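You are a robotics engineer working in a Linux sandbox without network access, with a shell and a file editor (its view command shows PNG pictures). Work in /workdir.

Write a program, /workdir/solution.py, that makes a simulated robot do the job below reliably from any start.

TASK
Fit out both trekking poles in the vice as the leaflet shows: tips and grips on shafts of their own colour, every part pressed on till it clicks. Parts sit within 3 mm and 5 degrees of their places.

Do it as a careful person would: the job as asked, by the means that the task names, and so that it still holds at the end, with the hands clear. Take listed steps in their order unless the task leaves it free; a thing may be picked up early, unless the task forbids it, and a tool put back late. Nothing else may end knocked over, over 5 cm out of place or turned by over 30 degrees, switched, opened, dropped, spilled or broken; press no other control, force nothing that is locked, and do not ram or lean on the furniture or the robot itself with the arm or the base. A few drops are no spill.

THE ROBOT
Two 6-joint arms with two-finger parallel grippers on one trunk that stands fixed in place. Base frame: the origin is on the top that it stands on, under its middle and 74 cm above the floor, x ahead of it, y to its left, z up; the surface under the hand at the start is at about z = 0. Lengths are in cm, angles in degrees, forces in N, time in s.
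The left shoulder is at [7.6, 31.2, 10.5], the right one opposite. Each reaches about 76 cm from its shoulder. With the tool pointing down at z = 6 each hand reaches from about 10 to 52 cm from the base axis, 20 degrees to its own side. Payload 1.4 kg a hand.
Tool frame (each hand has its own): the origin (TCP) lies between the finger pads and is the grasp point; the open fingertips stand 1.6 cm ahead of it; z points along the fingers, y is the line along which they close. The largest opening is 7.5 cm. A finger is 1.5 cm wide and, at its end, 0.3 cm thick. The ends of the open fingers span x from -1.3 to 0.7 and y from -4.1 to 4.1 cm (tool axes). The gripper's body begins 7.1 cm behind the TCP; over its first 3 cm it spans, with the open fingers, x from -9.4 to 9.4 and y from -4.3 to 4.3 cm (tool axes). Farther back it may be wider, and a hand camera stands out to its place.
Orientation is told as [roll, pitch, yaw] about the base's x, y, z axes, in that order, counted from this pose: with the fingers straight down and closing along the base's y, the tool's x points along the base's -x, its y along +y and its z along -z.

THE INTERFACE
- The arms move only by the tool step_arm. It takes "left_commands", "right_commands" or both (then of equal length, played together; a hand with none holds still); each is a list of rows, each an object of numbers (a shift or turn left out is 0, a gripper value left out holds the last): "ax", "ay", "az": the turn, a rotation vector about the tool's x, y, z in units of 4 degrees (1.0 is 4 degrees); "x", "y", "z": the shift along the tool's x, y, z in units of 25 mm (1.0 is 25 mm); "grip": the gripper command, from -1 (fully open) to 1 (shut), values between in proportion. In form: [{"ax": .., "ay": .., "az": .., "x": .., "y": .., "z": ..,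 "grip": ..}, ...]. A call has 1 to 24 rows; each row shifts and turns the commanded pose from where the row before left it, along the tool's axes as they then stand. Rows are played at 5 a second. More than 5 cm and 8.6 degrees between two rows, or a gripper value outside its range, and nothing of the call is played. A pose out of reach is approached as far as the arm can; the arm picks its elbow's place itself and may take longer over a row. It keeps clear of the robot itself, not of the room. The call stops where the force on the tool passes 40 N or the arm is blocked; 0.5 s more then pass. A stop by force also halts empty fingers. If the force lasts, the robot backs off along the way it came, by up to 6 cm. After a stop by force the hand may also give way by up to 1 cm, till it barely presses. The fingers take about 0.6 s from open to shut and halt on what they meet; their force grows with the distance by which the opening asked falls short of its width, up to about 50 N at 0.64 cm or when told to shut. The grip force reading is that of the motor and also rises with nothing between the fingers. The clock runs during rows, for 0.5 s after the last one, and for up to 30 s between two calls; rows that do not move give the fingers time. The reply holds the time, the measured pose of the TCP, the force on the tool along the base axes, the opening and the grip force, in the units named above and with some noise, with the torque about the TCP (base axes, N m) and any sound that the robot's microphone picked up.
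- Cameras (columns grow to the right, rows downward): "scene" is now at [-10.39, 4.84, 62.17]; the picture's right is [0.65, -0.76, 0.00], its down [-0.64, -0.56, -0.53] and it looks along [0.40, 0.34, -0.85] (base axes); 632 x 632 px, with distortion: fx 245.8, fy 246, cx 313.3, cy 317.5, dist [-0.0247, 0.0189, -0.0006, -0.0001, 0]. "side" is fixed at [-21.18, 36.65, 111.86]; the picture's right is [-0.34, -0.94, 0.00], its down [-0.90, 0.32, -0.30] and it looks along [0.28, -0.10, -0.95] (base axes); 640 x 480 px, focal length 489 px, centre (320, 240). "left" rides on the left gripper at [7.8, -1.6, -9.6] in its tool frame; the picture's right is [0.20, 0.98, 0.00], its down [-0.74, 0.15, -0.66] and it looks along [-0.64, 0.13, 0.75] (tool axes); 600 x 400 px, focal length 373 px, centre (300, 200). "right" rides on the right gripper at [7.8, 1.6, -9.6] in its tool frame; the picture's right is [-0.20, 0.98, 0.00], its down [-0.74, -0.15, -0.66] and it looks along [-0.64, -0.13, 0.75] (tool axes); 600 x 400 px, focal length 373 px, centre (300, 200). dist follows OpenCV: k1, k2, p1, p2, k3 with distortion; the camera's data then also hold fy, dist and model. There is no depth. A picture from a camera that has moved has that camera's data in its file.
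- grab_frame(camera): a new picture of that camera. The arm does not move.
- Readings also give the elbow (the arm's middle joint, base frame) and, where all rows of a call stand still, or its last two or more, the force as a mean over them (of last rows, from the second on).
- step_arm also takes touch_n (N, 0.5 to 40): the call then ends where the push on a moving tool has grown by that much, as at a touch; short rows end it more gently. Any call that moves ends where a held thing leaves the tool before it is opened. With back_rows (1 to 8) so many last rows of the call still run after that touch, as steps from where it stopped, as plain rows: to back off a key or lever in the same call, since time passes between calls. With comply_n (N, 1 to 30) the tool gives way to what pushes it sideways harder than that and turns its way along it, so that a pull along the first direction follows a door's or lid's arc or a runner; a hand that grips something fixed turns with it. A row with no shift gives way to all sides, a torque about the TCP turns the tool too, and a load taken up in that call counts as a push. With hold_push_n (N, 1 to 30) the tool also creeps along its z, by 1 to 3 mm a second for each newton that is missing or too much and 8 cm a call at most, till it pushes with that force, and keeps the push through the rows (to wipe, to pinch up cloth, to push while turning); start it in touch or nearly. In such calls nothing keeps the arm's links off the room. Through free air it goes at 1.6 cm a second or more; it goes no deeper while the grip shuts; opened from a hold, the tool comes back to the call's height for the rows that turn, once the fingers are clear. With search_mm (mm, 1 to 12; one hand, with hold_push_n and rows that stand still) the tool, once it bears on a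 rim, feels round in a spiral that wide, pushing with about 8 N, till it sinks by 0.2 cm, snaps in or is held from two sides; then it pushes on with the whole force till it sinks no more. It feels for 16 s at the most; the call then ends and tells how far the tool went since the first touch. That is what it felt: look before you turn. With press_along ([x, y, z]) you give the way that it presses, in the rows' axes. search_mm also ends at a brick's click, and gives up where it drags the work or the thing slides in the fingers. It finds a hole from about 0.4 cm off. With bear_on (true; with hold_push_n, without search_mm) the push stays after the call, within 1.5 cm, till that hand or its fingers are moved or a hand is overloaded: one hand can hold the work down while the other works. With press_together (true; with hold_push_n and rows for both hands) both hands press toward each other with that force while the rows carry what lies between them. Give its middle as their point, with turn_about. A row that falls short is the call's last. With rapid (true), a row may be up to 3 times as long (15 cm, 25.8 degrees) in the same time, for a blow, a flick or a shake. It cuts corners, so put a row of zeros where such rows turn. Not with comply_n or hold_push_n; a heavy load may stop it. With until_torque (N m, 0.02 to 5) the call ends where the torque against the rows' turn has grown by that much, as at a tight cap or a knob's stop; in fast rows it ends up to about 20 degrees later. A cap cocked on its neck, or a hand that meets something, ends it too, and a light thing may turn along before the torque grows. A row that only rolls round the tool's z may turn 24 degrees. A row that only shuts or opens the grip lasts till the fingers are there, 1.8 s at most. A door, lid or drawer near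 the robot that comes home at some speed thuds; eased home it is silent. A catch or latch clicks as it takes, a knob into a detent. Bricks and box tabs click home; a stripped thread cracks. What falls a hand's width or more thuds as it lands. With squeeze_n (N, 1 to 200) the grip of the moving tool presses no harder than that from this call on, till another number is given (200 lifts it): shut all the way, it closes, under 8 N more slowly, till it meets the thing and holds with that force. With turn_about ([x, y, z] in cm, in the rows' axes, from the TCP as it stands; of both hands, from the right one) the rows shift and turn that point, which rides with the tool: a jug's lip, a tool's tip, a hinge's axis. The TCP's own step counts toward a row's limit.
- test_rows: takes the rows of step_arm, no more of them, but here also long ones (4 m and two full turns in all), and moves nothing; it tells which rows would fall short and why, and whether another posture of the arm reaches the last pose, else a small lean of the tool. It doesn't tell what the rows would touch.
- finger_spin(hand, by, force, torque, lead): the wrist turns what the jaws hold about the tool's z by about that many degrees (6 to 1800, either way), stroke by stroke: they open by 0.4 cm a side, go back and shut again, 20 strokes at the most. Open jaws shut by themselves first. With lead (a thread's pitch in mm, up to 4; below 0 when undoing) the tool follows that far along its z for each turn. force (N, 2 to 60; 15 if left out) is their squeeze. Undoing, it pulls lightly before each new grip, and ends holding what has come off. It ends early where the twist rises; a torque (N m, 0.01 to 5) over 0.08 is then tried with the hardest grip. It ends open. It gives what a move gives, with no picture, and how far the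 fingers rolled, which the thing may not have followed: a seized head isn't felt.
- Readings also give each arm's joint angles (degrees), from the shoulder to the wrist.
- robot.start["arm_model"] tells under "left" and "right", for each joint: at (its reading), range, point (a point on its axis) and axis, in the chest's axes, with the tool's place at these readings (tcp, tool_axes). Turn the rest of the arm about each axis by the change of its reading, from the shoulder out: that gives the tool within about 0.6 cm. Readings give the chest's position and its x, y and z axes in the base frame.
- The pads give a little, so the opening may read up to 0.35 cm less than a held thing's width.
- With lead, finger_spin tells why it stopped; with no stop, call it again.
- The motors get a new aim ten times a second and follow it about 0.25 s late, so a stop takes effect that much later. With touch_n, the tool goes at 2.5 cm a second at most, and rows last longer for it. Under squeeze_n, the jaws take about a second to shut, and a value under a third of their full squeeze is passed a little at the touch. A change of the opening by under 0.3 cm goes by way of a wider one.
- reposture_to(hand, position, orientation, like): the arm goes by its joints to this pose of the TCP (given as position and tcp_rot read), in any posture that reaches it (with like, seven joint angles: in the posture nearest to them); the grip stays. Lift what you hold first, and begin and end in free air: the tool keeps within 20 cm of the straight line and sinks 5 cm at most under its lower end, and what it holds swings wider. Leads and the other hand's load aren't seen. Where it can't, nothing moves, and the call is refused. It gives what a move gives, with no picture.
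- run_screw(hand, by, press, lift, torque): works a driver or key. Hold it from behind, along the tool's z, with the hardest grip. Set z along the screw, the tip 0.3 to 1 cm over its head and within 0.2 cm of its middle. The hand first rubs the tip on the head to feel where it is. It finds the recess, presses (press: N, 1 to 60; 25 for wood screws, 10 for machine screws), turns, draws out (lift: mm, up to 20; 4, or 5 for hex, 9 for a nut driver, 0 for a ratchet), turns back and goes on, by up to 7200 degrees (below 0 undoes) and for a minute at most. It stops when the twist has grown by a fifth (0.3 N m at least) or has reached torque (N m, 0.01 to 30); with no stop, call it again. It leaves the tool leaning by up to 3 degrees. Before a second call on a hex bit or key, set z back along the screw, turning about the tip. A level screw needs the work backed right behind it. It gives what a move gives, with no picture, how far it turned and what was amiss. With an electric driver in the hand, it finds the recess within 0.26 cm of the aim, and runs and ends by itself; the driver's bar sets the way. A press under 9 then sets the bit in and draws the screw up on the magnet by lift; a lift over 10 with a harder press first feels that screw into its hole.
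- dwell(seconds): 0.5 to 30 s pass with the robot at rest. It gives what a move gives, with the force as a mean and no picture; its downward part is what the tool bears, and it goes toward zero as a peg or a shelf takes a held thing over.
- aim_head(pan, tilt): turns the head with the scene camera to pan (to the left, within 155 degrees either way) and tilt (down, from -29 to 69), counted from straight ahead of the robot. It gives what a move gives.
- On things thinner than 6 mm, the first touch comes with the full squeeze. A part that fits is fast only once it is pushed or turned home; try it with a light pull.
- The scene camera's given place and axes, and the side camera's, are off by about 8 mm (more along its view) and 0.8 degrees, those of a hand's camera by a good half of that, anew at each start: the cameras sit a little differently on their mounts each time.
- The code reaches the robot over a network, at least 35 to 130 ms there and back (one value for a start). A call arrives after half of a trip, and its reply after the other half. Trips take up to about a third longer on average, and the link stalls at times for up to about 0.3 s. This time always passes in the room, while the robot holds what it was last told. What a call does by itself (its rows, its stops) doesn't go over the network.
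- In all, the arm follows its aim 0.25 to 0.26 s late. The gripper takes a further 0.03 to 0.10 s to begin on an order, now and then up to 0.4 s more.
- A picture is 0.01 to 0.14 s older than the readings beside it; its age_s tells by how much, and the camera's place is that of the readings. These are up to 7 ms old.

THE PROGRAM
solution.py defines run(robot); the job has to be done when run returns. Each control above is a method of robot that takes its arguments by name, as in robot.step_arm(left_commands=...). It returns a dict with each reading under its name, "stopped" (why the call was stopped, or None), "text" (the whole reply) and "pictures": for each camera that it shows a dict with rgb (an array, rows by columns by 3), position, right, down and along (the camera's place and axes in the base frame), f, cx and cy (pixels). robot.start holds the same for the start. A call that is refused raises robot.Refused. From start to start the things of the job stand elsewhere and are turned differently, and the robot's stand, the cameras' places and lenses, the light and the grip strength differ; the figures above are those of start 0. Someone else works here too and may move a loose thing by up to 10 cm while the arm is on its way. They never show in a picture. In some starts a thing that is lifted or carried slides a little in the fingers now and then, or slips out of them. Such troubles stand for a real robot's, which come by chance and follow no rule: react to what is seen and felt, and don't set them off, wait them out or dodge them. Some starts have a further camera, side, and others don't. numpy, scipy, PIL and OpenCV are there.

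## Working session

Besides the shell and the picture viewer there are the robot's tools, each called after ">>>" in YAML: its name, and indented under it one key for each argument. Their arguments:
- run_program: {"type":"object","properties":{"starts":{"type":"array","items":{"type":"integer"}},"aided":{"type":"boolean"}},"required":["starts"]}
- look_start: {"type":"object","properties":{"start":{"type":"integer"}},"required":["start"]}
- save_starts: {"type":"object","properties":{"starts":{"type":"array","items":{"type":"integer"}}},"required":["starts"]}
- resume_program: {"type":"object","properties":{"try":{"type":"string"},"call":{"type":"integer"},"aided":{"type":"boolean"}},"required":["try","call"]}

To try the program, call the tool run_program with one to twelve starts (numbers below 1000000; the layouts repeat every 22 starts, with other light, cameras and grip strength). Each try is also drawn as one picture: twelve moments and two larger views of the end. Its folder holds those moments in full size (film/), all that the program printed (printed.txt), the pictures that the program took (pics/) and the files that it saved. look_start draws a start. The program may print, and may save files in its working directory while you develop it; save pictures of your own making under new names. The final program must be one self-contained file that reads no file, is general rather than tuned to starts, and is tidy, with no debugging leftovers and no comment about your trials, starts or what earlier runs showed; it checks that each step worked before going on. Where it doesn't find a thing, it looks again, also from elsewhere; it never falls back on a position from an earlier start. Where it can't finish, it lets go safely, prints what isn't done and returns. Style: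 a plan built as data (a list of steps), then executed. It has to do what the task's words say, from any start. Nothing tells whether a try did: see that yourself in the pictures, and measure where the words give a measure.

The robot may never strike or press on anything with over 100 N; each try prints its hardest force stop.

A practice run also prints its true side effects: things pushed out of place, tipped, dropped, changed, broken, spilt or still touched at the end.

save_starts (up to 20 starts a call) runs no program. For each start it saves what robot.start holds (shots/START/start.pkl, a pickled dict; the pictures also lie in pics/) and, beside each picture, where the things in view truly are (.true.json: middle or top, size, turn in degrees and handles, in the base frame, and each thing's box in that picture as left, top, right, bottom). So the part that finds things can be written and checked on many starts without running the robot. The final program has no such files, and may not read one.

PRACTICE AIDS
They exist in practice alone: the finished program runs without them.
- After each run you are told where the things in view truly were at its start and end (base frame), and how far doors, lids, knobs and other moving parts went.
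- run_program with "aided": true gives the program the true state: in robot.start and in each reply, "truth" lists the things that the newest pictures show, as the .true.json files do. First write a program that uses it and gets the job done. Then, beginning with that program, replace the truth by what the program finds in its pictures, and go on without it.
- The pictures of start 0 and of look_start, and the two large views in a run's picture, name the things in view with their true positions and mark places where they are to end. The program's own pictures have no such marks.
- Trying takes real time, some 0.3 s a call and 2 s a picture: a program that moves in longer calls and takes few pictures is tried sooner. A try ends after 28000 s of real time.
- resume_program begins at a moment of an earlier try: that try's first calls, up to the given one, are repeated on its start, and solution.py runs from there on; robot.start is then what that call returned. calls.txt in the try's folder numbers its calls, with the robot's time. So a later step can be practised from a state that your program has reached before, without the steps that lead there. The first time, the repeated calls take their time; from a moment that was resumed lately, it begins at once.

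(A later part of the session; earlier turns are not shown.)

View /workdir/dev/m0.png

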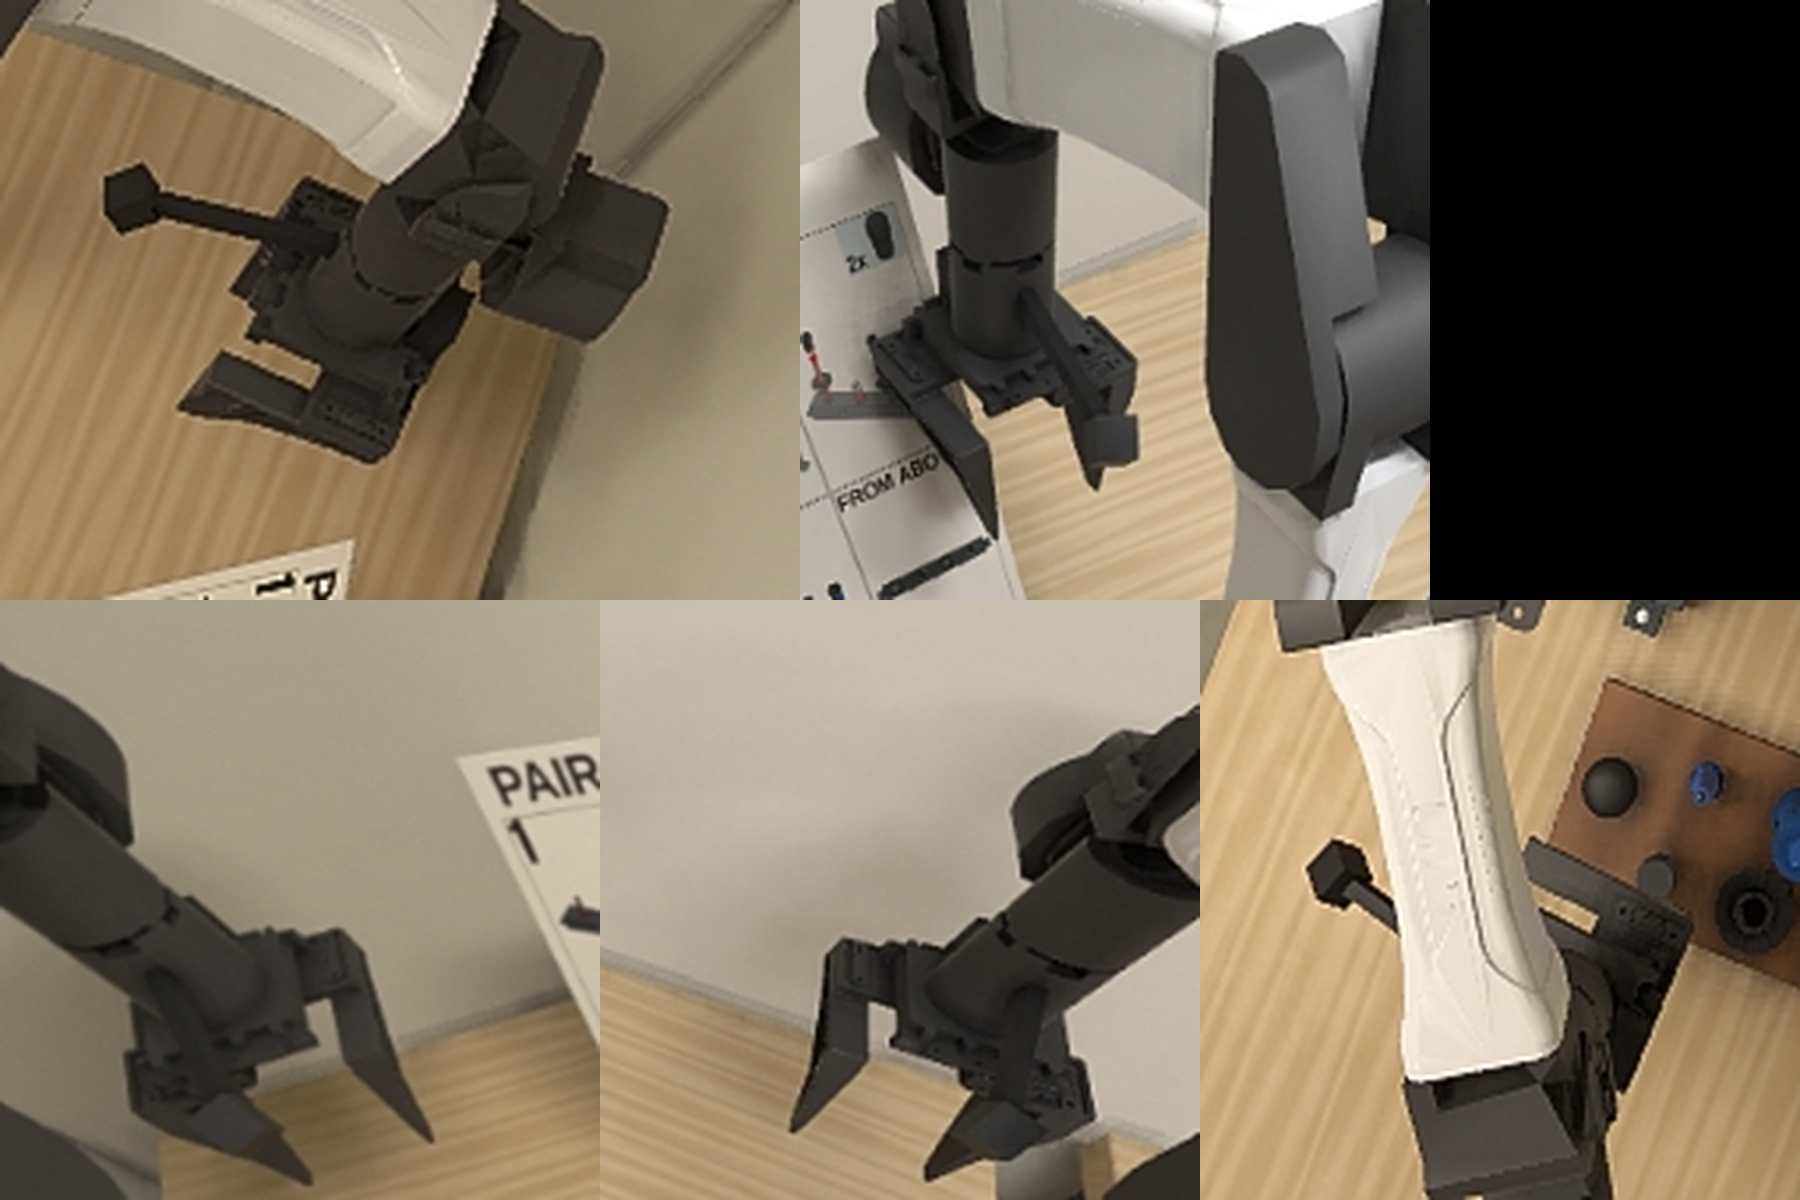

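```bash
cd /workdir; cat > dev/base.py <<'E'
import math
import numpy as np
import cv2
from scipy.spatial.transform import Rotation

DOWN = np.diag([-1.0, 1.0, -1.0])
UP = np.array([0.0, 0.0, 1.0])
def rot(v):
    return cv2.Rodrigues(np.asarray(v, float).reshape(3, 1))[0]
def rotvec(R):
    return Rotation.from_matrix(R).as_rotvec()
def rz(a): return rot([0, 0, math.radians(a)])
def ry(a): return rot([0, math.radians(a), 0])
def rx(a): return rot([math.radians(a), 0, 0])
def from_rpy(a):
    return rz(a[2]) @ ry(a[1]) @ rx(a[0]) @ DOWN
def to_rpy(R):
    return Rotation.from_matrix(R @ DOWN.T).as_euler('xyz', degrees=True)
def tool(yaw, lean=0.0, roll=0.0):
    """fingers lean forward (away from the camera) by lean"""
    return rz(yaw) @ ry(-lean) @ rx(roll) @ DOWN

class Kin:
    def __init__(self, start, side):
        m = start['arm_model'][side]
        k = [0, 1, 3, 4, 5, 6]
        self.chest = np.array([0, 0, 10.5])
        self.at = np.array(m['at'])[k]
        self.lim = np.array(m['range'])[k]
        self.pt = np.array(m['point'])[k] + self.chest
        self.ax = np.array(m['axis'])[k]
        self.ax /= np.linalg.norm(self.ax, axis=1)[:, None]
        self.tcp = np.array(m['tcp']) + self.chest
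        self.R = np.array(m['tool_axes']).T
    def fk(self, q, frames=False):
        R = np.eye(3); t = np.zeros(3); out = []
        for i in range(6):
            out.append((R @ self.pt[i] + t, R @ self.ax[i]))
            Q = rot(self.ax[i] * math.radians(q[i] - self.at[i]))
            t = R @ (self.pt[i] - Q @ self.pt[i]) + t
            R = R @ Q
        if frames: return R @ self.tcp + t, R @ self.R, out
        return R @ self.tcp + t, R @ self.R
E
cat > dev/kin_check.py <<'E'
import sys,pickle; sys.path.insert(0,'dev')
from base import *
np.set_printoptions(precision=3,suppress=True)
for s in (0,1,6):
  d=pickle.load(open(f'shots/{s}/start.pkl','rb'))
  for side in ('left','right'):
    k=Kin(d,side)
    p,R,fr=k.fk([0,0,90,90,90,0],True)
    print(s,side,p,R.ravel())
    print('   ',[np.round(np.r_[a,b],2).tolist() for a,b in fr])
    print('   rpy',to_rpy(k.R),d[side+'_tcp_rot'])
    c=d['pictures'][side]; R=from_rpy(d[side+'_tcp_rot']); R=k.R
    print('   cam',R.T@(c['position']-d[side+'_position']),R.T@c['right'],R.T@c['down'],R.T@c['along'],c['f'],c['cx'],c['cy'],c['rgb'].shape)
E
python3 dev/kin_check.py
python3 - <<'E'
import pickle
print([ (s,len(d['pictures']),d['pictures']['left']['f'],d['pictures']['left']['rgb'].shape[:2],d['pictures']['scene']['rgb'].shape[:2], 'dist' in d['pictures']['left']) for s in range(40) for d in [pickle.load(open(f'/workdir/shots/{s}/start.pkl','rb'))] if len(d['pictures'])!=4 or d['pictures']['left']['f']!=373.3 or d['pictures']['scene']['rgb'].shape[0]!=632])
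E
```

```text
0 left [28.101 30.002 18.876] [-1. -0. -0. -0.  1. -0.  0. -0. -1.]
    [[6.0, 30.0, 6.41, 0.0, 0.0, -1.0], [8.0, 30.0, 10.5, -0.0, 1.0, 0.0], [8.0, 30.0, 36.9, -0.0, 1.0, 0.0], [32.5, 30.0, 42.91, -0.0, 1.0, -0.0], [36.45, 30.0, 35.51, 1.0, 0.0, 0.0], [32.5, 30.0, 31.98, 0.0, 0.0, 1.0]]
   rpy [ 0.178 -0.08   0.143] [0.2, -0.1, 0.1]
   cam [ 7.811 -1.61  -9.686] [ 0.201  0.98  -0.001] [-0.74   0.152 -0.656] [-0.642  0.132  0.755] 373.3 300.0 200.0 (400, 600, 3)
0 right [ 28.101 -30.002  18.873] [-1.  0.  0. -0.  1.  0. -0.  0. -1.]
    [[6.0, -30.0, 6.41, 0.0, 0.0, 1.0], [8.0, -30.0, 10.5, -0.0, 1.0, 0.0], [8.0, -30.0, 36.91, -0.0, 1.0, 0.0], [32.5, -29.99, 42.9, -0.0, 1.0, 0.0], [36.45, -30.0, 35.5, -1.0, -0.0, -0.0], [32.5, -30.0, 31.97, 0.0, 0.0, -1.0]]
   rpy [0.235 0.612 0.629] [0.2, 0.6, 0.6]
   cam [ 7.778  1.674 -9.781] [-0.205  0.979 -0.   ] [-0.739 -0.155 -0.655] [-0.641 -0.134  0.755] 373.3 300.0 200.0 (400, 600, 3)
1 left [28.092 29.997 18.87 ] [-1. -0. -0. -0.  1.  0.  0.  0. -1.]
    [[6.0, 30.0, 6.41, 0.0, 0.0, -1.0], [8.0, 30.0, 10.5, -0.0, 1.0, 0.0], [7.99, 30.0, 36.9, -0.0, 1.0, 0.0], [32.49, 29.99, 42.9, -0.0, 1.0, -0.0], [36.45, 30.0, 35.51, 1.0, 0.0, -0.0], [32.49, 30.0, 31.97, 0.0, -0.0, 1.0]]
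   rpy [-0.161 -0.218  0.103] [-0.2, -0.2, 0.1]
   cam [ 7.816 -1.603 -9.705] [ 0.203  0.979 -0.001] [-0.738  0.153 -0.657] [-0.643  0.134  0.754] 373.3 300.0 200.0 (400, 600, 3)
1 right [ 28.096 -30.012  18.87 ] [-1.  0. -0.  0.  1. -0.  0. -0. -1.]
    [[6.0, -30.0, 6.41, 0.0, 0.0, 1.0], [8.0, -30.0, 10.5, 0.0, 1.0, 0.0], [8.0, -30.0, 36.91, 0.0, 1.0, 0.0], [32.5, -30.0, 42.9, 0.0, 1.0, 0.0], [36.45, -30.0, 35.5, -1.0, 0.0, 0.0], [32.5, -30.01, 31.97, -0.0, -0.0, -1.0]]
   rpy [-0.241  0.172 -0.144] [-0.2, 0.2, -0.1]
   cam [ 7.884  1.659 -9.814] [-0.202  0.979 -0.001] [-0.738 -0.153 -0.657] [-0.644 -0.132  0.754] 373.3 300.0 200.0 (400, 600, 3)
6 left [28.103 29.996 18.878] [-1.  0.  0.  0.  1. -0. -0. -0. -1.]
    [[6.0, 30.0, 6.41, 0.0, 0.0, -1.0], [8.0, 30.0, 10.5, 0.0, 1.0, 0.0], [8.0, 30.0, 36.9, 0.0, 1.0, -0.0], [32.5, 29.99, 42.9, 0.0, 1.0, -0.0], [36.45, 30.0, 35.51, 1.0, -0.0, 0.0], [32.5, 30.0, 31.97, -0.0, 0.0, 1.0]]
   rpy [-0.252  0.046  0.126] [-0.3, 0.0, 0.1]
   cam [ 7.861 -1.576 -9.717] [0.204 0.979 0.   ] [-0.738  0.154 -0.657] [-0.643  0.134  0.754] 373.3 300.0 200.0 (400, 600, 3)
6 right [ 28.099 -30.001  18.876] [-1.  0. -0.  0.  1.  0.  0.  0. -1.]
    [[6.0, -30.0, 6.41, 0.0, 0.0, 1.0], [8.0, -30.0, 10.5, 0.0, 1.0, 0.0], [8.0, -30.0, 36.9, 0.0, 1.0, -0.0], [32.5, -30.0, 42.91, 0.0, 1.0, 0.0], [36.45, -30.0, 35.5, -1.0, 0.0, 0.0], [32.5, -30.0, 31.98, -0.0, 0.0, -1.0]]
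   rpy [-0.052  0.132 -0.132] [-0.1, 0.1, -0.1]
   cam [ 7.886  1.593 -9.873] [-0.202  0.979  0.   ] [-0.739 -0.152 -0.657] [-0.643 -0.133  0.754] 373.3 300.0 200.0 (400, 600, 3)
[]
```

```bash
cd /workdir; cat > dev/base.py <<'E'
import math
import numpy as np
import cv2
from scipy.spatial.transform import Rotation

DOWN = np.diag([-1.0, 1.0, -1.0])
UP = np.array([0.0, 0.0, 1.0])
def rot(v):
    return cv2.Rodrigues(np.asarray(v, float).reshape(3, 1))[0]
def rotvec(R):
    return Rotation.from_matrix(R).as_rotvec()
def rz(a):
    c, s = math.cos(math.radians(a)), math.sin(math.radians(a))
    return np.array([[c, -s, 0], [s, c, 0], [0, 0, 1.0]])
def ry(a):
    c, s = math.cos(math.radians(a)), math.sin(math.radians(a))
    return np.array([[c, 0, s], [0, 1.0, 0], [-s, 0, c]])
def rx(a):
    c, s = math.cos(math.radians(a)), math.sin(math.radians(a))
    return np.array([[1.0, 0, 0], [0, c, -s], [0, s, c]])
def from_rpy(a):
    return rz(a[2]) @ ry(a[1]) @ rx(a[0]) @ DOWN
def to_rpy(R):
    return Rotation.from_matrix(R @ DOWN.T).as_euler('xyz', degrees=True)
def tool(yaw, lean=0.0, roll=0.0):
    return rz(yaw) @ ry(-lean) @ rx(roll) @ DOWN
def wrap(a): return (a + 180.0) % 360.0 - 180.0

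LIM = np.array([[-148, 173], [-88, 118], [2, 175], [-88, 88], [2, 178], [-118, 118]], float)
WRIST = np.array([4.4, 0.0, 16.63])
FORE = math.hypot(24.5, 6.0); FORE_A = math.degrees(math.atan2(6.0, 24.5))
def base_of(side): return np.array([6.0, 30.0 if side == 'left' else -30.0, 0.0])
def fk(side, q, chain=False):
    s = -1 if side == 'left' else 1
    R1 = rz(s * q[0]); p1 = base_of(side) + R1 @ [2.0, 0, 10.5]
    R2 = R1 @ ry(q[1]); p2 = p1 + R2 @ [0, 0, 26.4]
    R3 = R2 @ ry(q[2] - 90); p3 = p2 + R3 @ [24.5, 0, 6.0]
    R4 = R3 @ ry(q[3] - 90); p4 = p3 + R4 @ [0, 0, -7.4]
    R5 = R4 @ rx(-s * (q[4] - 90))
    R = R5 @ rz(-s * q[5]) @ DOWN
    p = p4 + R @ WRIST
    if chain: return p, R, (p1, p2, p3, p4), (R1, R2, R3, R4, R5)
    return p, R
def ik(side, p, R):
    s = -1 if side == 'left' else 1
    w = p - R @ WRIST - base_of(side)
    a = math.degrees(math.atan2(w[1], w[0]))
    M = rz(-a) @ R @ DOWN
    phi = math.degrees(math.atan2(M[0, 2], M[2, 2]))
    al = math.degrees(math.asin(np.clip(-M[1, 2], -1, 1)))
    be = math.degrees(math.atan2(M[1, 0], M[1, 1]))
    r = math.hypot(w[0], w[1]) - 2.0 + 7.4 * math.sin(math.radians(phi))
    h = w[2] - 10.5 + 7.4 * math.cos(math.radians(phi))
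    d = math.hypot(r, h)
    c = (26.4 ** 2 + d * d - FORE ** 2) / (2 * 26.4 * d)
    if abs(c) > 1: return None
    q2 = math.degrees(math.atan2(r, h) - math.acos(c))
    er, eh = r - 26.4 * math.sin(math.radians(q2)), h - 26.4 * math.cos(math.radians(q2))
    q23 = math.degrees(math.atan2(er, eh)) + FORE_A
    return np.array([s * a, q2, q23 - q2, phi + 180 - q23, 90 - s * al, -s * be])
def margin(q):
    return -99 if q is None else float(min((q - LIM[:, 0]).min(), (LIM[:, 1] - q).min()))

class Cam:
    def __init__(self, pic):
        self.p = np.array(pic['position'], float)
        R = np.array([pic['right'], pic['down'], pic['along']], float).T
        u, _, vt = np.linalg.svd(R); self.R = u @ vt
        self.fx = pic['f']; self.fy = pic.get('fy', pic['f']); self.cx = pic['cx']; self.cy = pic['cy']
        self.dist = np.array(pic.get('dist', np.zeros(5)), float)
        self.K = np.array([[self.fx, 0, self.cx], [0, self.fy, self.cy], [0, 0, 1]])
    def project(self, P):
        X = (np.asarray(P, float) - self.p) @ self.R
        x, y = X[..., 0] / X[..., 2], X[..., 1] / X[..., 2]
        k1, k2, p1, p2, k3 = self.dist
        r2 = x * x + y * y; g = 1 + r2 * (k1 + r2 * (k2 + r2 * k3))
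        x, y = x * g + 2 * p1 * x * y + p2 * (r2 + 2 * x * x), y * g + p1 * (r2 + 2 * y * y) + 2 * p2 * x * y
        return np.stack([self.fx * x + self.cx, self.fy * y + self.cy], -1)
    def ray(self, uv):
        n = cv2.undistortPoints(np.asarray(uv, float).reshape(-1, 1, 2), self.K, self.dist).reshape(-1, 2)
        return np.c_[n, np.ones(len(n))] @ self.R.T
    def on_plane(self, uv, z):
        d = self.ray(uv)
        return self.p + d * ((z - self.p[2]) / d[:, 2])[:, None]
E
cat > dev/kin_check.py <<'E'
import sys,pickle; sys.path.insert(0,'dev')
from base import *
np.set_printoptions(precision=2,suppress=True)
for s in (0,1,6):
  d=pickle.load(open(f'shots/{s}/start.pkl','rb'))
  for side in ('left','right'):
    q=np.array(d['arm_model'][side]['at'])[[0,1,3,4,5,6]]
    p,R=fk(side,q); print(p,d[side+'_position'],to_rpy(R),d[side+'_tcp_rot'],ik(side,p,R)-q)
q=np.array([20,10,80,60,70,40.]); print(ik('left',*fk('left',q)),ik('right',*fk('right',q)))
d=pickle.load(open(f'shots/1/start.pkl','rb'))
print(Cam(d['pictures']['scene']).on_plane([(287,376),(322,365),(357,354),(388,344)],4))
print(Cam(d['pictures']['side']).on_plane([(324,193),(311,230),(297,266),(283,302)],4))
E
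python3 dev/kin_check.py
```

```text
[23.82 46.2  12.67] [23.82, 46.2, 12.69] [ 0.18 -0.08  0.14] [0.2, -0.1, 0.1] [-0.  0.  0. -0.  0.  0.]
[ 39.72 -29.85  12.98] [39.71, -29.85, 12.99] [0.23 0.62 0.63] [0.2, 0.6, 0.6] [-0.  0.  0.  0.  0. -0.]
[39.89 29.77 12.26] [39.88, 29.77, 12.26] [-0.16 -0.22  0.1 ] [-0.2, -0.2, 0.1] [ 0. -0.  0. -0.  0.  0.]
[ 15.88 -53.88  13.05] [15.87, -53.91, 13.05] [-0.24  0.17 -0.14] [-0.2, 0.2, -0.1] [0. 0. 0. 0. 0. 0.]
[39.79 29.78 13.14] [39.78, 29.77, 13.15] [-0.25  0.05  0.13] [-0.3, 0.0, 0.1] [0. 0. 0. 0. 0. 0.]
[  6.88 -57.05  12.68] [6.88, -57.07, 12.68] [-0.06  0.13 -0.13] [-0.1, 0.1, -0.1] [0. 0. 0. 0. 0. 0.]
[20. 10. 80. 60. 70. 40.] [20. 10. 80. 60. 70. 40.]
[[ 14.03  -2.87   4.  ]
 [ 14.17 -11.76   4.  ]
 [ 14.32 -21.11   4.  ]
 [ 14.51 -29.85   4.  ]]
[[ 16.19  -3.75   4.  ]
 [ 16.52 -13.14   4.  ]
 [ 16.54 -22.2    4.  ]
 [ 16.55 -31.08   4.  ]]
```

```bash
cd /workdir; cat > dev/xlib.py <<'E'

import pickle, time
np.set_printoptions(precision=2, suppress=True, linewidth=200)
class Rig:
    def __init__(self, robot):
        self.robot = robot; self.r = robot.start; self.log = []; self.truth = robot.start.get('truth')
    def keep(self, r):
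        self.r = r
        return r
    def pose(self, side):
        return np.array(self.r[side + '_position'], float), from_rpy(self.r[side + '_tcp_rot'])
    def q(self, side):
        return np.array(self.r[side + '_joint angles'], float)[[0, 1, 3, 4, 5, 6]]
    def rows(self, poses):
        out = []
        for (p0, R0), (p1, R1) in zip(poses[:-1], poses[1:]):
            d = R0.T @ (p1 - p0) / 2.5; a = np.degrees(rotvec(R0.T @ R1)) / 4
            out.append(dict(x=float(d[0]), y=float(d[1]), z=float(d[2]), ax=float(a[0]), ay=float(a[1]), az=float(a[2])))
        return out
    def play(self, side, rows, **kw):
        for i in range(0, len(rows), 24):
            r = self.keep(self.robot.step_arm(**{side + '_commands': rows[i:i + 24]}, **kw))
            if r['stopped']:
                print('STOP', r['stopped']); break
        return r
    def line(self, side, p, R=None, step=2.0, turn=6.0, grip=None, **kw):
        p0, R0 = self.pose(side)
        R = R0 if R is None else R
        v = rotvec(R0.T @ R); p = np.asarray(p, float)
        n = max(1, math.ceil(np.linalg.norm(p - p0) / step), math.ceil(np.degrees(np.linalg.norm(v)) / turn))
        rows = self.rows([(p0 + (p - p0) * t, R0 @ rot(v * t)) for t in np.linspace(0, 1, n + 1)])
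        if grip is not None:
            for w in rows: w['grip'] = grip
        return self.play(side, rows, **kw)
    def joint(self, side, p, R, fix=1):
        q1 = ik(side, np.asarray(p, float), R)
        if margin(q1) < 1:
            print('unreachable', side, p, to_rpy(R), q1); return False
        q0 = ik(side, *self.pose(side))
        for n in range(1, 200):
            rows = self.rows([fk(side, q0 + (q1 - q0) * t) for t in np.linspace(0, 1, n + 1)])
            if all(math.hypot(w['x'], w['y'], w['z']) < 1.3 and math.hypot(w['ax'], w['ay'], w['az']) < 1.8 for w in rows): break
        t = self.robot.test_rows(**{side + '_commands': rows[:24]})
        if 'short' in t['text']: print('test:', t['text'])
        self.play(side, rows)
        pp, RR = self.pose(side)
        print('arrived', side, np.asarray(p), 'err', pp - p, np.degrees(rotvec(RR @ R.T)), 'q', self.q(side), 'F', self.r[side + '_force'])
        for i in range(fix): self.line(side, p, R)
        return True
    def grip(self, side, g, **kw):
        return self.play(side, [{'grip': g}], **kw)
    def snap(self, cam, tag=''):
        r = self.robot.grab_frame(camera=cam)
        self.log.append(dict(cam=cam, tag=tag, pic=r['pictures'][cam], truth=r.get('truth'), r={k: v for k, v in self.r.items() if k not in ('pictures', 'text', 'truth')}))
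        return r['pictures'][cam]
    def save(self):
        pickle.dump(self.log, open('log.pkl', 'wb'))
    def thing(self, name, near=None, truth=None):
        c = [t for t in (truth or self.truth) if t['name'] == name]
        if near is not None: c.sort(key=lambda t: np.linalg.norm(np.array(t['centre'][:2]) - near[:2]))
        return c[0] if c else None
E
cat > dev/x1.py <<'E'

def run(robot):
    g = Rig(robot)
    try:
        s = 'right'
        p, R = g.pose(s)
        g.line(s, p + [0, 0, 4]); g.snap(s)
        for p, yaw, lean in [((24, -48, 20), -45, 10), ((24.5, -47, 17), -45, 0), ((24.5, -47, 17), 0, 0), ((24.5, -47, 17), 45, 0), ((24.5, -47, 17), -90, 0), ((24.5, -47, 17), -130, 0),
                             ((28, -47, 22), -40, 25), ((30, -40, 22), -20, 25), ((24, -25, 20), 20, 15), ((20, -12, 18), 55, 10), ((16, -12.5, 12), 60, 0), ((15.5, -3.5, 12), 70, 0),
                             ((15.5, -3.5, 12), 90, 20), ((15.7, -12.5, 12), 90, 10), ((15.7, -21.5, 12), 90, 0), ((15.7, -21.5, 12), 45, 0), ((16, -30.5, 12), 0, 0), ((16, -30.5, 12), 60, 0), ((16, -30.5, 12), -70, 0), ((22, -30, 16), 0, 0), ((22, -40, 17), -30, 0)]:
            if g.joint(s, np.array(p, float), tool(yaw, lean)): g.snap(s)
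        s = 'left'
        p, R = g.pose(s)
        g.line(s, p + [-8, 0, 4])
        for p, yaw, lean in [((22, 12, 20), -50, 15), ((18, 12, 17), -55, 0), ((17, 6, 18), -70, 15), ((15.5, -3.5, 14), -75, 20), ((15.7, -12.5, 12), -80, 30), ((15.7, -21.5, 12), -80, 40), ((16, -27, 14), -80, 50)]:
            if g.joint(s, np.array(p, float), tool(yaw, lean)): g.snap(s)
        g.snap('scene')
    finally:
        g.save()
E
cat dev/base.py dev/xlib.py dev/x1.py > solution.py
```

```text
(no output)
```

>>> run_program:
  starts: [1]
  aided: true

```text
start 1: the program ran to its end; ended at 76 s after 116 calls; force stops 0; side effects: none; picture: runs/005_start1/film.png
truly, at the start (base frame, cm): red pole tip middle [17.3, 8.9, 4.6], turned -86.0 degrees; mud basket middle [22.4, 15.3, 1.8], turned -86.0 degrees; rubber foot middle [16.0, 14.8, 2.8], turned -86.0 degrees; red pole grip middle [23.8, 9.3, 7.0], turned -86.0 degrees; grip cap middle [11.4, 11.0, 2.0], turned -86.0 degrees; blue pole tip middle [23.5, -44.0, 4.6], turned -90.0 degrees; mud basket middle [29.0, -50.0, 1.8], turned -90.0 degrees; rubber foot middle [22.5, -50.0, 2.8], turned -90.0 degrees; blue pole grip middle [30.0, -44.0, 7.0], turned -90.0 degrees; grip cap middle [17.7, -46.5, 2.0], turned -90.0 degrees; right peg board middle [24.5, -47.0, 1.3], turned -90.0 degrees; left peg board middle [18.1, 12.0, 1.3], turned -86.0 degrees; leaflet middle [43.9, -7.2, 13.3], turned -83.0 degrees
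truly, at the end (base frame, cm): red pole tip middle [17.3, 8.9, 4.6], turned -86.0 degrees; mud basket middle [22.4, 15.3, 1.8], turned -86.0 degrees; rubber foot middle [16.0, 14.8, 2.8], turned -86.0 degrees; red pole grip middle [23.8, 9.3, 7.0], turned -86.0 degrees; grip cap middle [11.4, 11.0, 2.0], turned -86.0 degrees; blue pole tip middle [23.5, -44.0, 4.6], turned -90.0 degrees; mud basket middle [29.0, -50.0, 1.8], turned -90.0 degrees; rubber foot middle [22.5, -50.0, 2.8], turned -90.0 degrees; blue pole grip middle [30.0, -44.0, 7.0], turned -90.0 degrees; grip cap middle [17.7, -46.5, 2.0], turned -90.0 degrees; right peg board middle [24.5, -47.0, 1.3], turned -90.0 degrees; leaflet middle [43.9, -7.2, 13.3], turned -83.0 degrees; left peg board middle [18.1, 12.0, 1.3], turned -86.0 degrees
0.4] F [-0.4, -3.7, -2.0]
arrived right [15.5 -3.5 12. ] err [ 0.07 -0.09  0.11] [-0.   0.  -0.4] q [ 68.9  -6.5 111.4  56.3  83.1 -19.5] F [0.2, 2.1, -0.2]
arrived right [ 15.7 -12.5  12. ] err [0.06 0.16 0.1 ] [0.5  0.3  0.25] q [ 62.6 -15.5 117.8  68.5  84.9 -27.2] F [0.9, 2.0, 1.1]
arrived right [ 15.7 -21.5  12. ] err [ 0.   -0.18 -0.01] [-0.1 -0.4 -0.1] q [ 53.1 -25.3 125.3  79.7  90.4 -36.9] F [-0.7, 0.7, 0.0]
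arrived right [ 15.7 -21.5  12. ] err [0.03 0.09 0.07] [-0.35  0.21  0.4 ] q [ 42.5 -21.4 122.9  78.9  90.1  -2.9] F [-1.5, -0.4, -0.9]
arrived right [ 16.  -30.5  12. ] err [-0.04 -0.06 -0.05] [ 0.   0.  -0.1] q [ -2.2 -28.9 127.2  81.6  90.   -2.1] F [1.0, -0.5, 0.8]
test: right hand would fall short: row 7, 8, 9 (row 7: the arm would meet the robot's body; short by 0.1 cm and 7.0 degrees; no clear posture reaches the last pose from here)
arrived right [ 16.  -30.5  12. ] err [-0.28 -0.04  0.07] [  0.52  -0.32 -21.4 ] q [  9.  -31.6 128.2  83.   89.6 -29.6] F [0.2, -0.5, 0.5]
test: right hand would fall short: row 5, 6, 7, 8, 9, 10, 11, 12, 13, 14, 15, 16 (row 5: the arm would meet the robot's body; short by 0.2 cm and 6.0 degrees; no clear posture reaches the last pose from here)
arrived right [ 16.  -30.5  12. ] err [-1.23 -0.01 -0.03] [-0.12 -0.43 81.3 ] q [  1.4 -32.2 128.7  83.2  89.8  -9.9] F [-0.3, 0.6, 0.6]
arrived right [ 22. -30.  16.] err [-0.03  0.01 -0.04] [0.  0.  0.2] q [  0.  -14.4 109.2  85.2  90.   -0.1] F [-0.9, 0.3, -1.0]
arrived right [ 22. -40.  17.] err [-0.17 -0.09  0.07] [-0.43  0.25 -0.2 ] q [-31.7  -8.  101.5  86.4  90.5  -1.5] F [-1.2, 0.4, -1.8]
arrived left [22. 12. 20.] err [-0.02  0.15 -0.08] [0.08 0.06 0.4 ] q [48.2 -8.7 94.7 79.1 89.6 -1.4] F [1.8, -1.2, 1.9]
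arrived left [18. 12. 17.] err [-0.04 -0.07  0.  ] [-0.47 -0.2  -0.5 ] q [56.2 -2.2 96.4 85.3 89.9  0.8] F [1.3, -1.5, 1.5]
arrived left [17.  6. 18.] err [-0.01 -0.01 -0.12] [ 0.32 -0.29  0.2 ] q [65.6 -4.6 95.9 73.9 89.3 -4.2] F [0.6, -0.5, 0.2]
arrived left [15.5 -3.5 14. ] err [-0.09  0.14 -0.02] [-0.14  0.16 -0.27] q [74.1  7.3 93.4 59.2 89.4 -1.1] F [-0.8, 1.5, -1.1]
arrived left [ 15.7 -12.5  12. ] err [ 0.15  0.16 -0.1 ] [ 0.65 -0.24  0.7 ] q [76.8 18.3 86.8 45.5 89.1 -2.4] F [-1.6, 4.6, -1.9]
arrived left [ 15.7 -21.5  12. ] err [-0.03  0.07 -0.03] [ 0.  -0.  -0.4] q [79.2 29.6 74.8 35.6 89.3 -0.9] F [-0.6, 3.7, -1.3]
arrived left [ 16. -27.  14.] err [ 0.03 -0.05 -0.01] [-0.09 -0.08  0.18] q [80.1 34.9 67.4 27.6 90.2  0.1] F [-0.8, 3.9, -0.6]
```

```bash
cd /workdir; cat > dev/sheet.py <<'E'
import sys,pickle,numpy as np,cv2
log=pickle.load(open(sys.argv[1]+'/log.pkl','rb'))
idx=eval(sys.argv[2]) if len(sys.argv)>2 else range(len(log))
cols=int(sys.argv[3]) if len(sys.argv)>3 else 4
w=int(sys.argv[4]) if len(sys.argv)>4 else 450
ims=[]
for i in idx:
    if i>=len(log): break
    e=log[i]; im=e['pic']['rgb']
    if e['cam'] in('left','right'): im=im[::-1,::-1]
    im=cv2.resize(np.ascontiguousarray(im),(w,w*2//3),interpolation=cv2.INTER_AREA if w<600 else cv2.INTER_CUBIC)
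    cv2.putText(im,f"{i} {e['tag']}",(4,16),0,0.5,(255,255,0),1); ims.append(im)
while len(ims)%cols: ims.append(ims[0]*0)
cv2.imwrite('/workdir/dev/m0.png',np.vstack([np.hstack(ims[i:i+cols]) for i in range(0,len(ims),cols)])[...,::-1])
print(len(log))
E
python3 dev/sheet.py runs/005_start1 "range(29)" 5 390
```

```text
30
```

View /workdir/dev/m0.png

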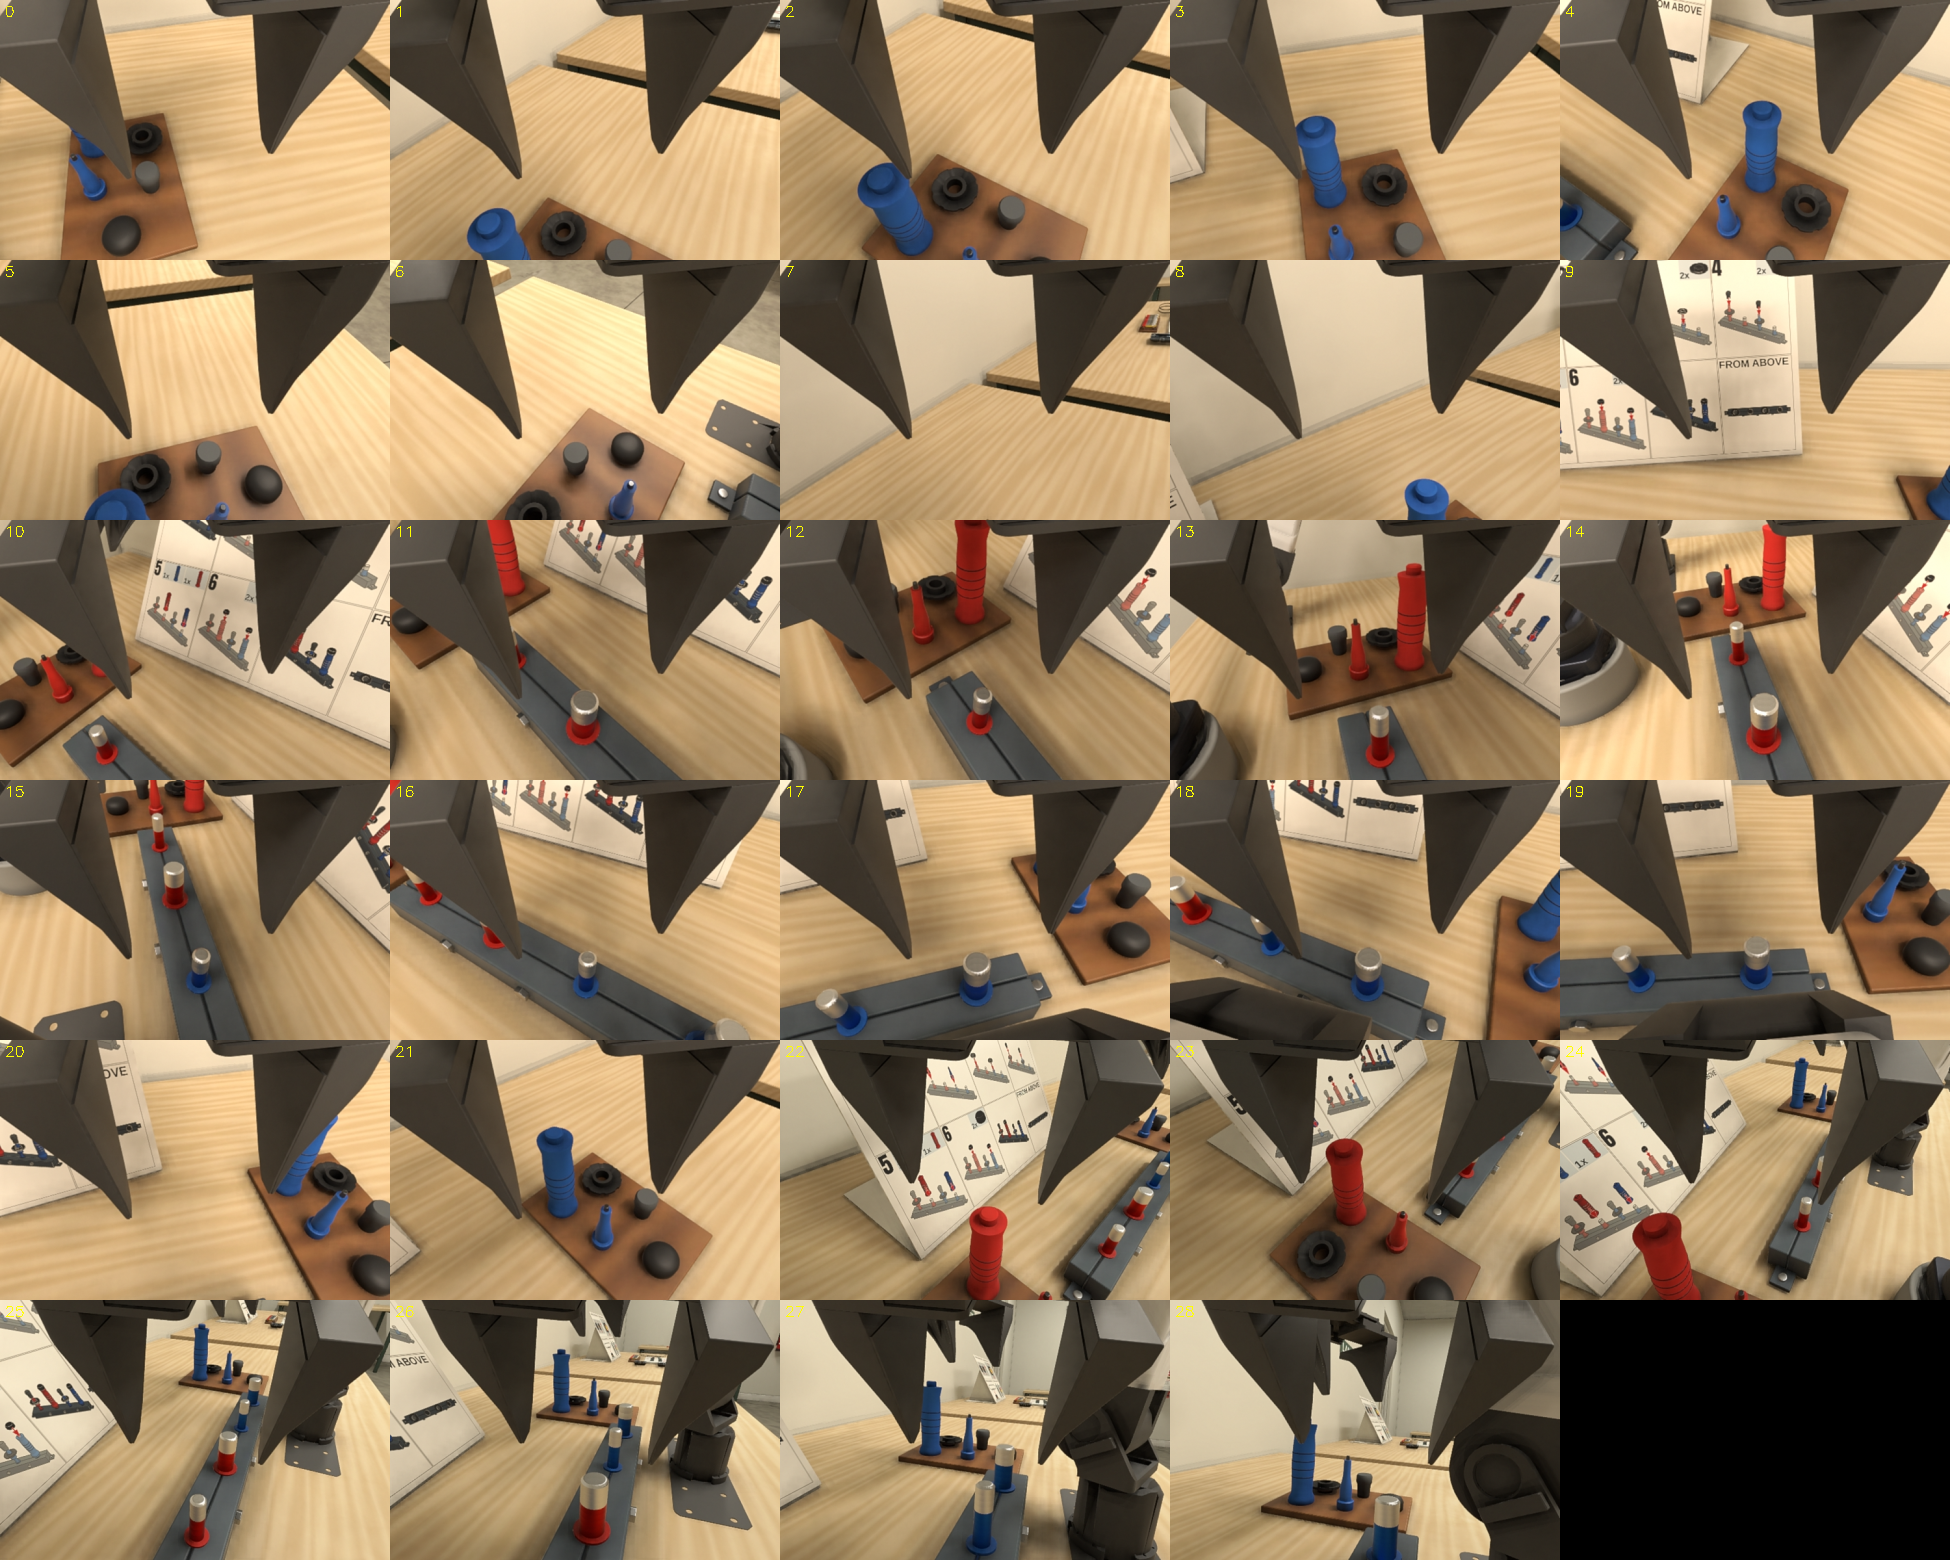

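```bash
cd /workdir; cat > dev/crop.py <<'E'
import sys,pickle,numpy as np,cv2
# crop.py run "[(i,x0,y0,x1,y1),...]" scale   (coords in upright picture)
log=pickle.load(open(sys.argv[1]+'/log.pkl','rb'))
sc=float(sys.argv[3]) if len(sys.argv)>3 else 4
ims=[]
for i,x0,y0,x1,y1 in eval(sys.argv[2]):
    e=log[i]; im=e['pic']['rgb']
    if e['cam'] in('left','right'): im=im[::-1,::-1]
    im=(255*(im[y0:y1,x0:x1]/255.)**0.75).astype(np.uint8)
    ims.append(cv2.resize(np.ascontiguousarray(im),None,fx=sc,fy=sc,interpolation=cv2.INTER_CUBIC))
rows=[[]]
for im in ims:
    if sum(a.shape[1] for a in rows[-1])+im.shape[1]>2000: rows.append([])
    rows[-1].append(im)
W=max(sum(a.shape[1] for a in r) for r in rows)
out=[]
for r in rows:
    H=max(a.shape[0] for a in r); o=np.zeros((H,W,3),np.uint8); x=0
    for a in r: o[:a.shape[0],x:x+a.shape[1]]=a; x+=a.shape[1]
    out.append(o)
cv2.imwrite('/workdir/dev/m0.png',np.vstack(out)[...,::-1])
E
python3 dev/crop.py runs/005_start1 "[(13,170,55,440,310),(14,240,145,370,400),(2,110,230,400,400),(26,270,230,380,400)]" 5
```

```text
(no output)
```

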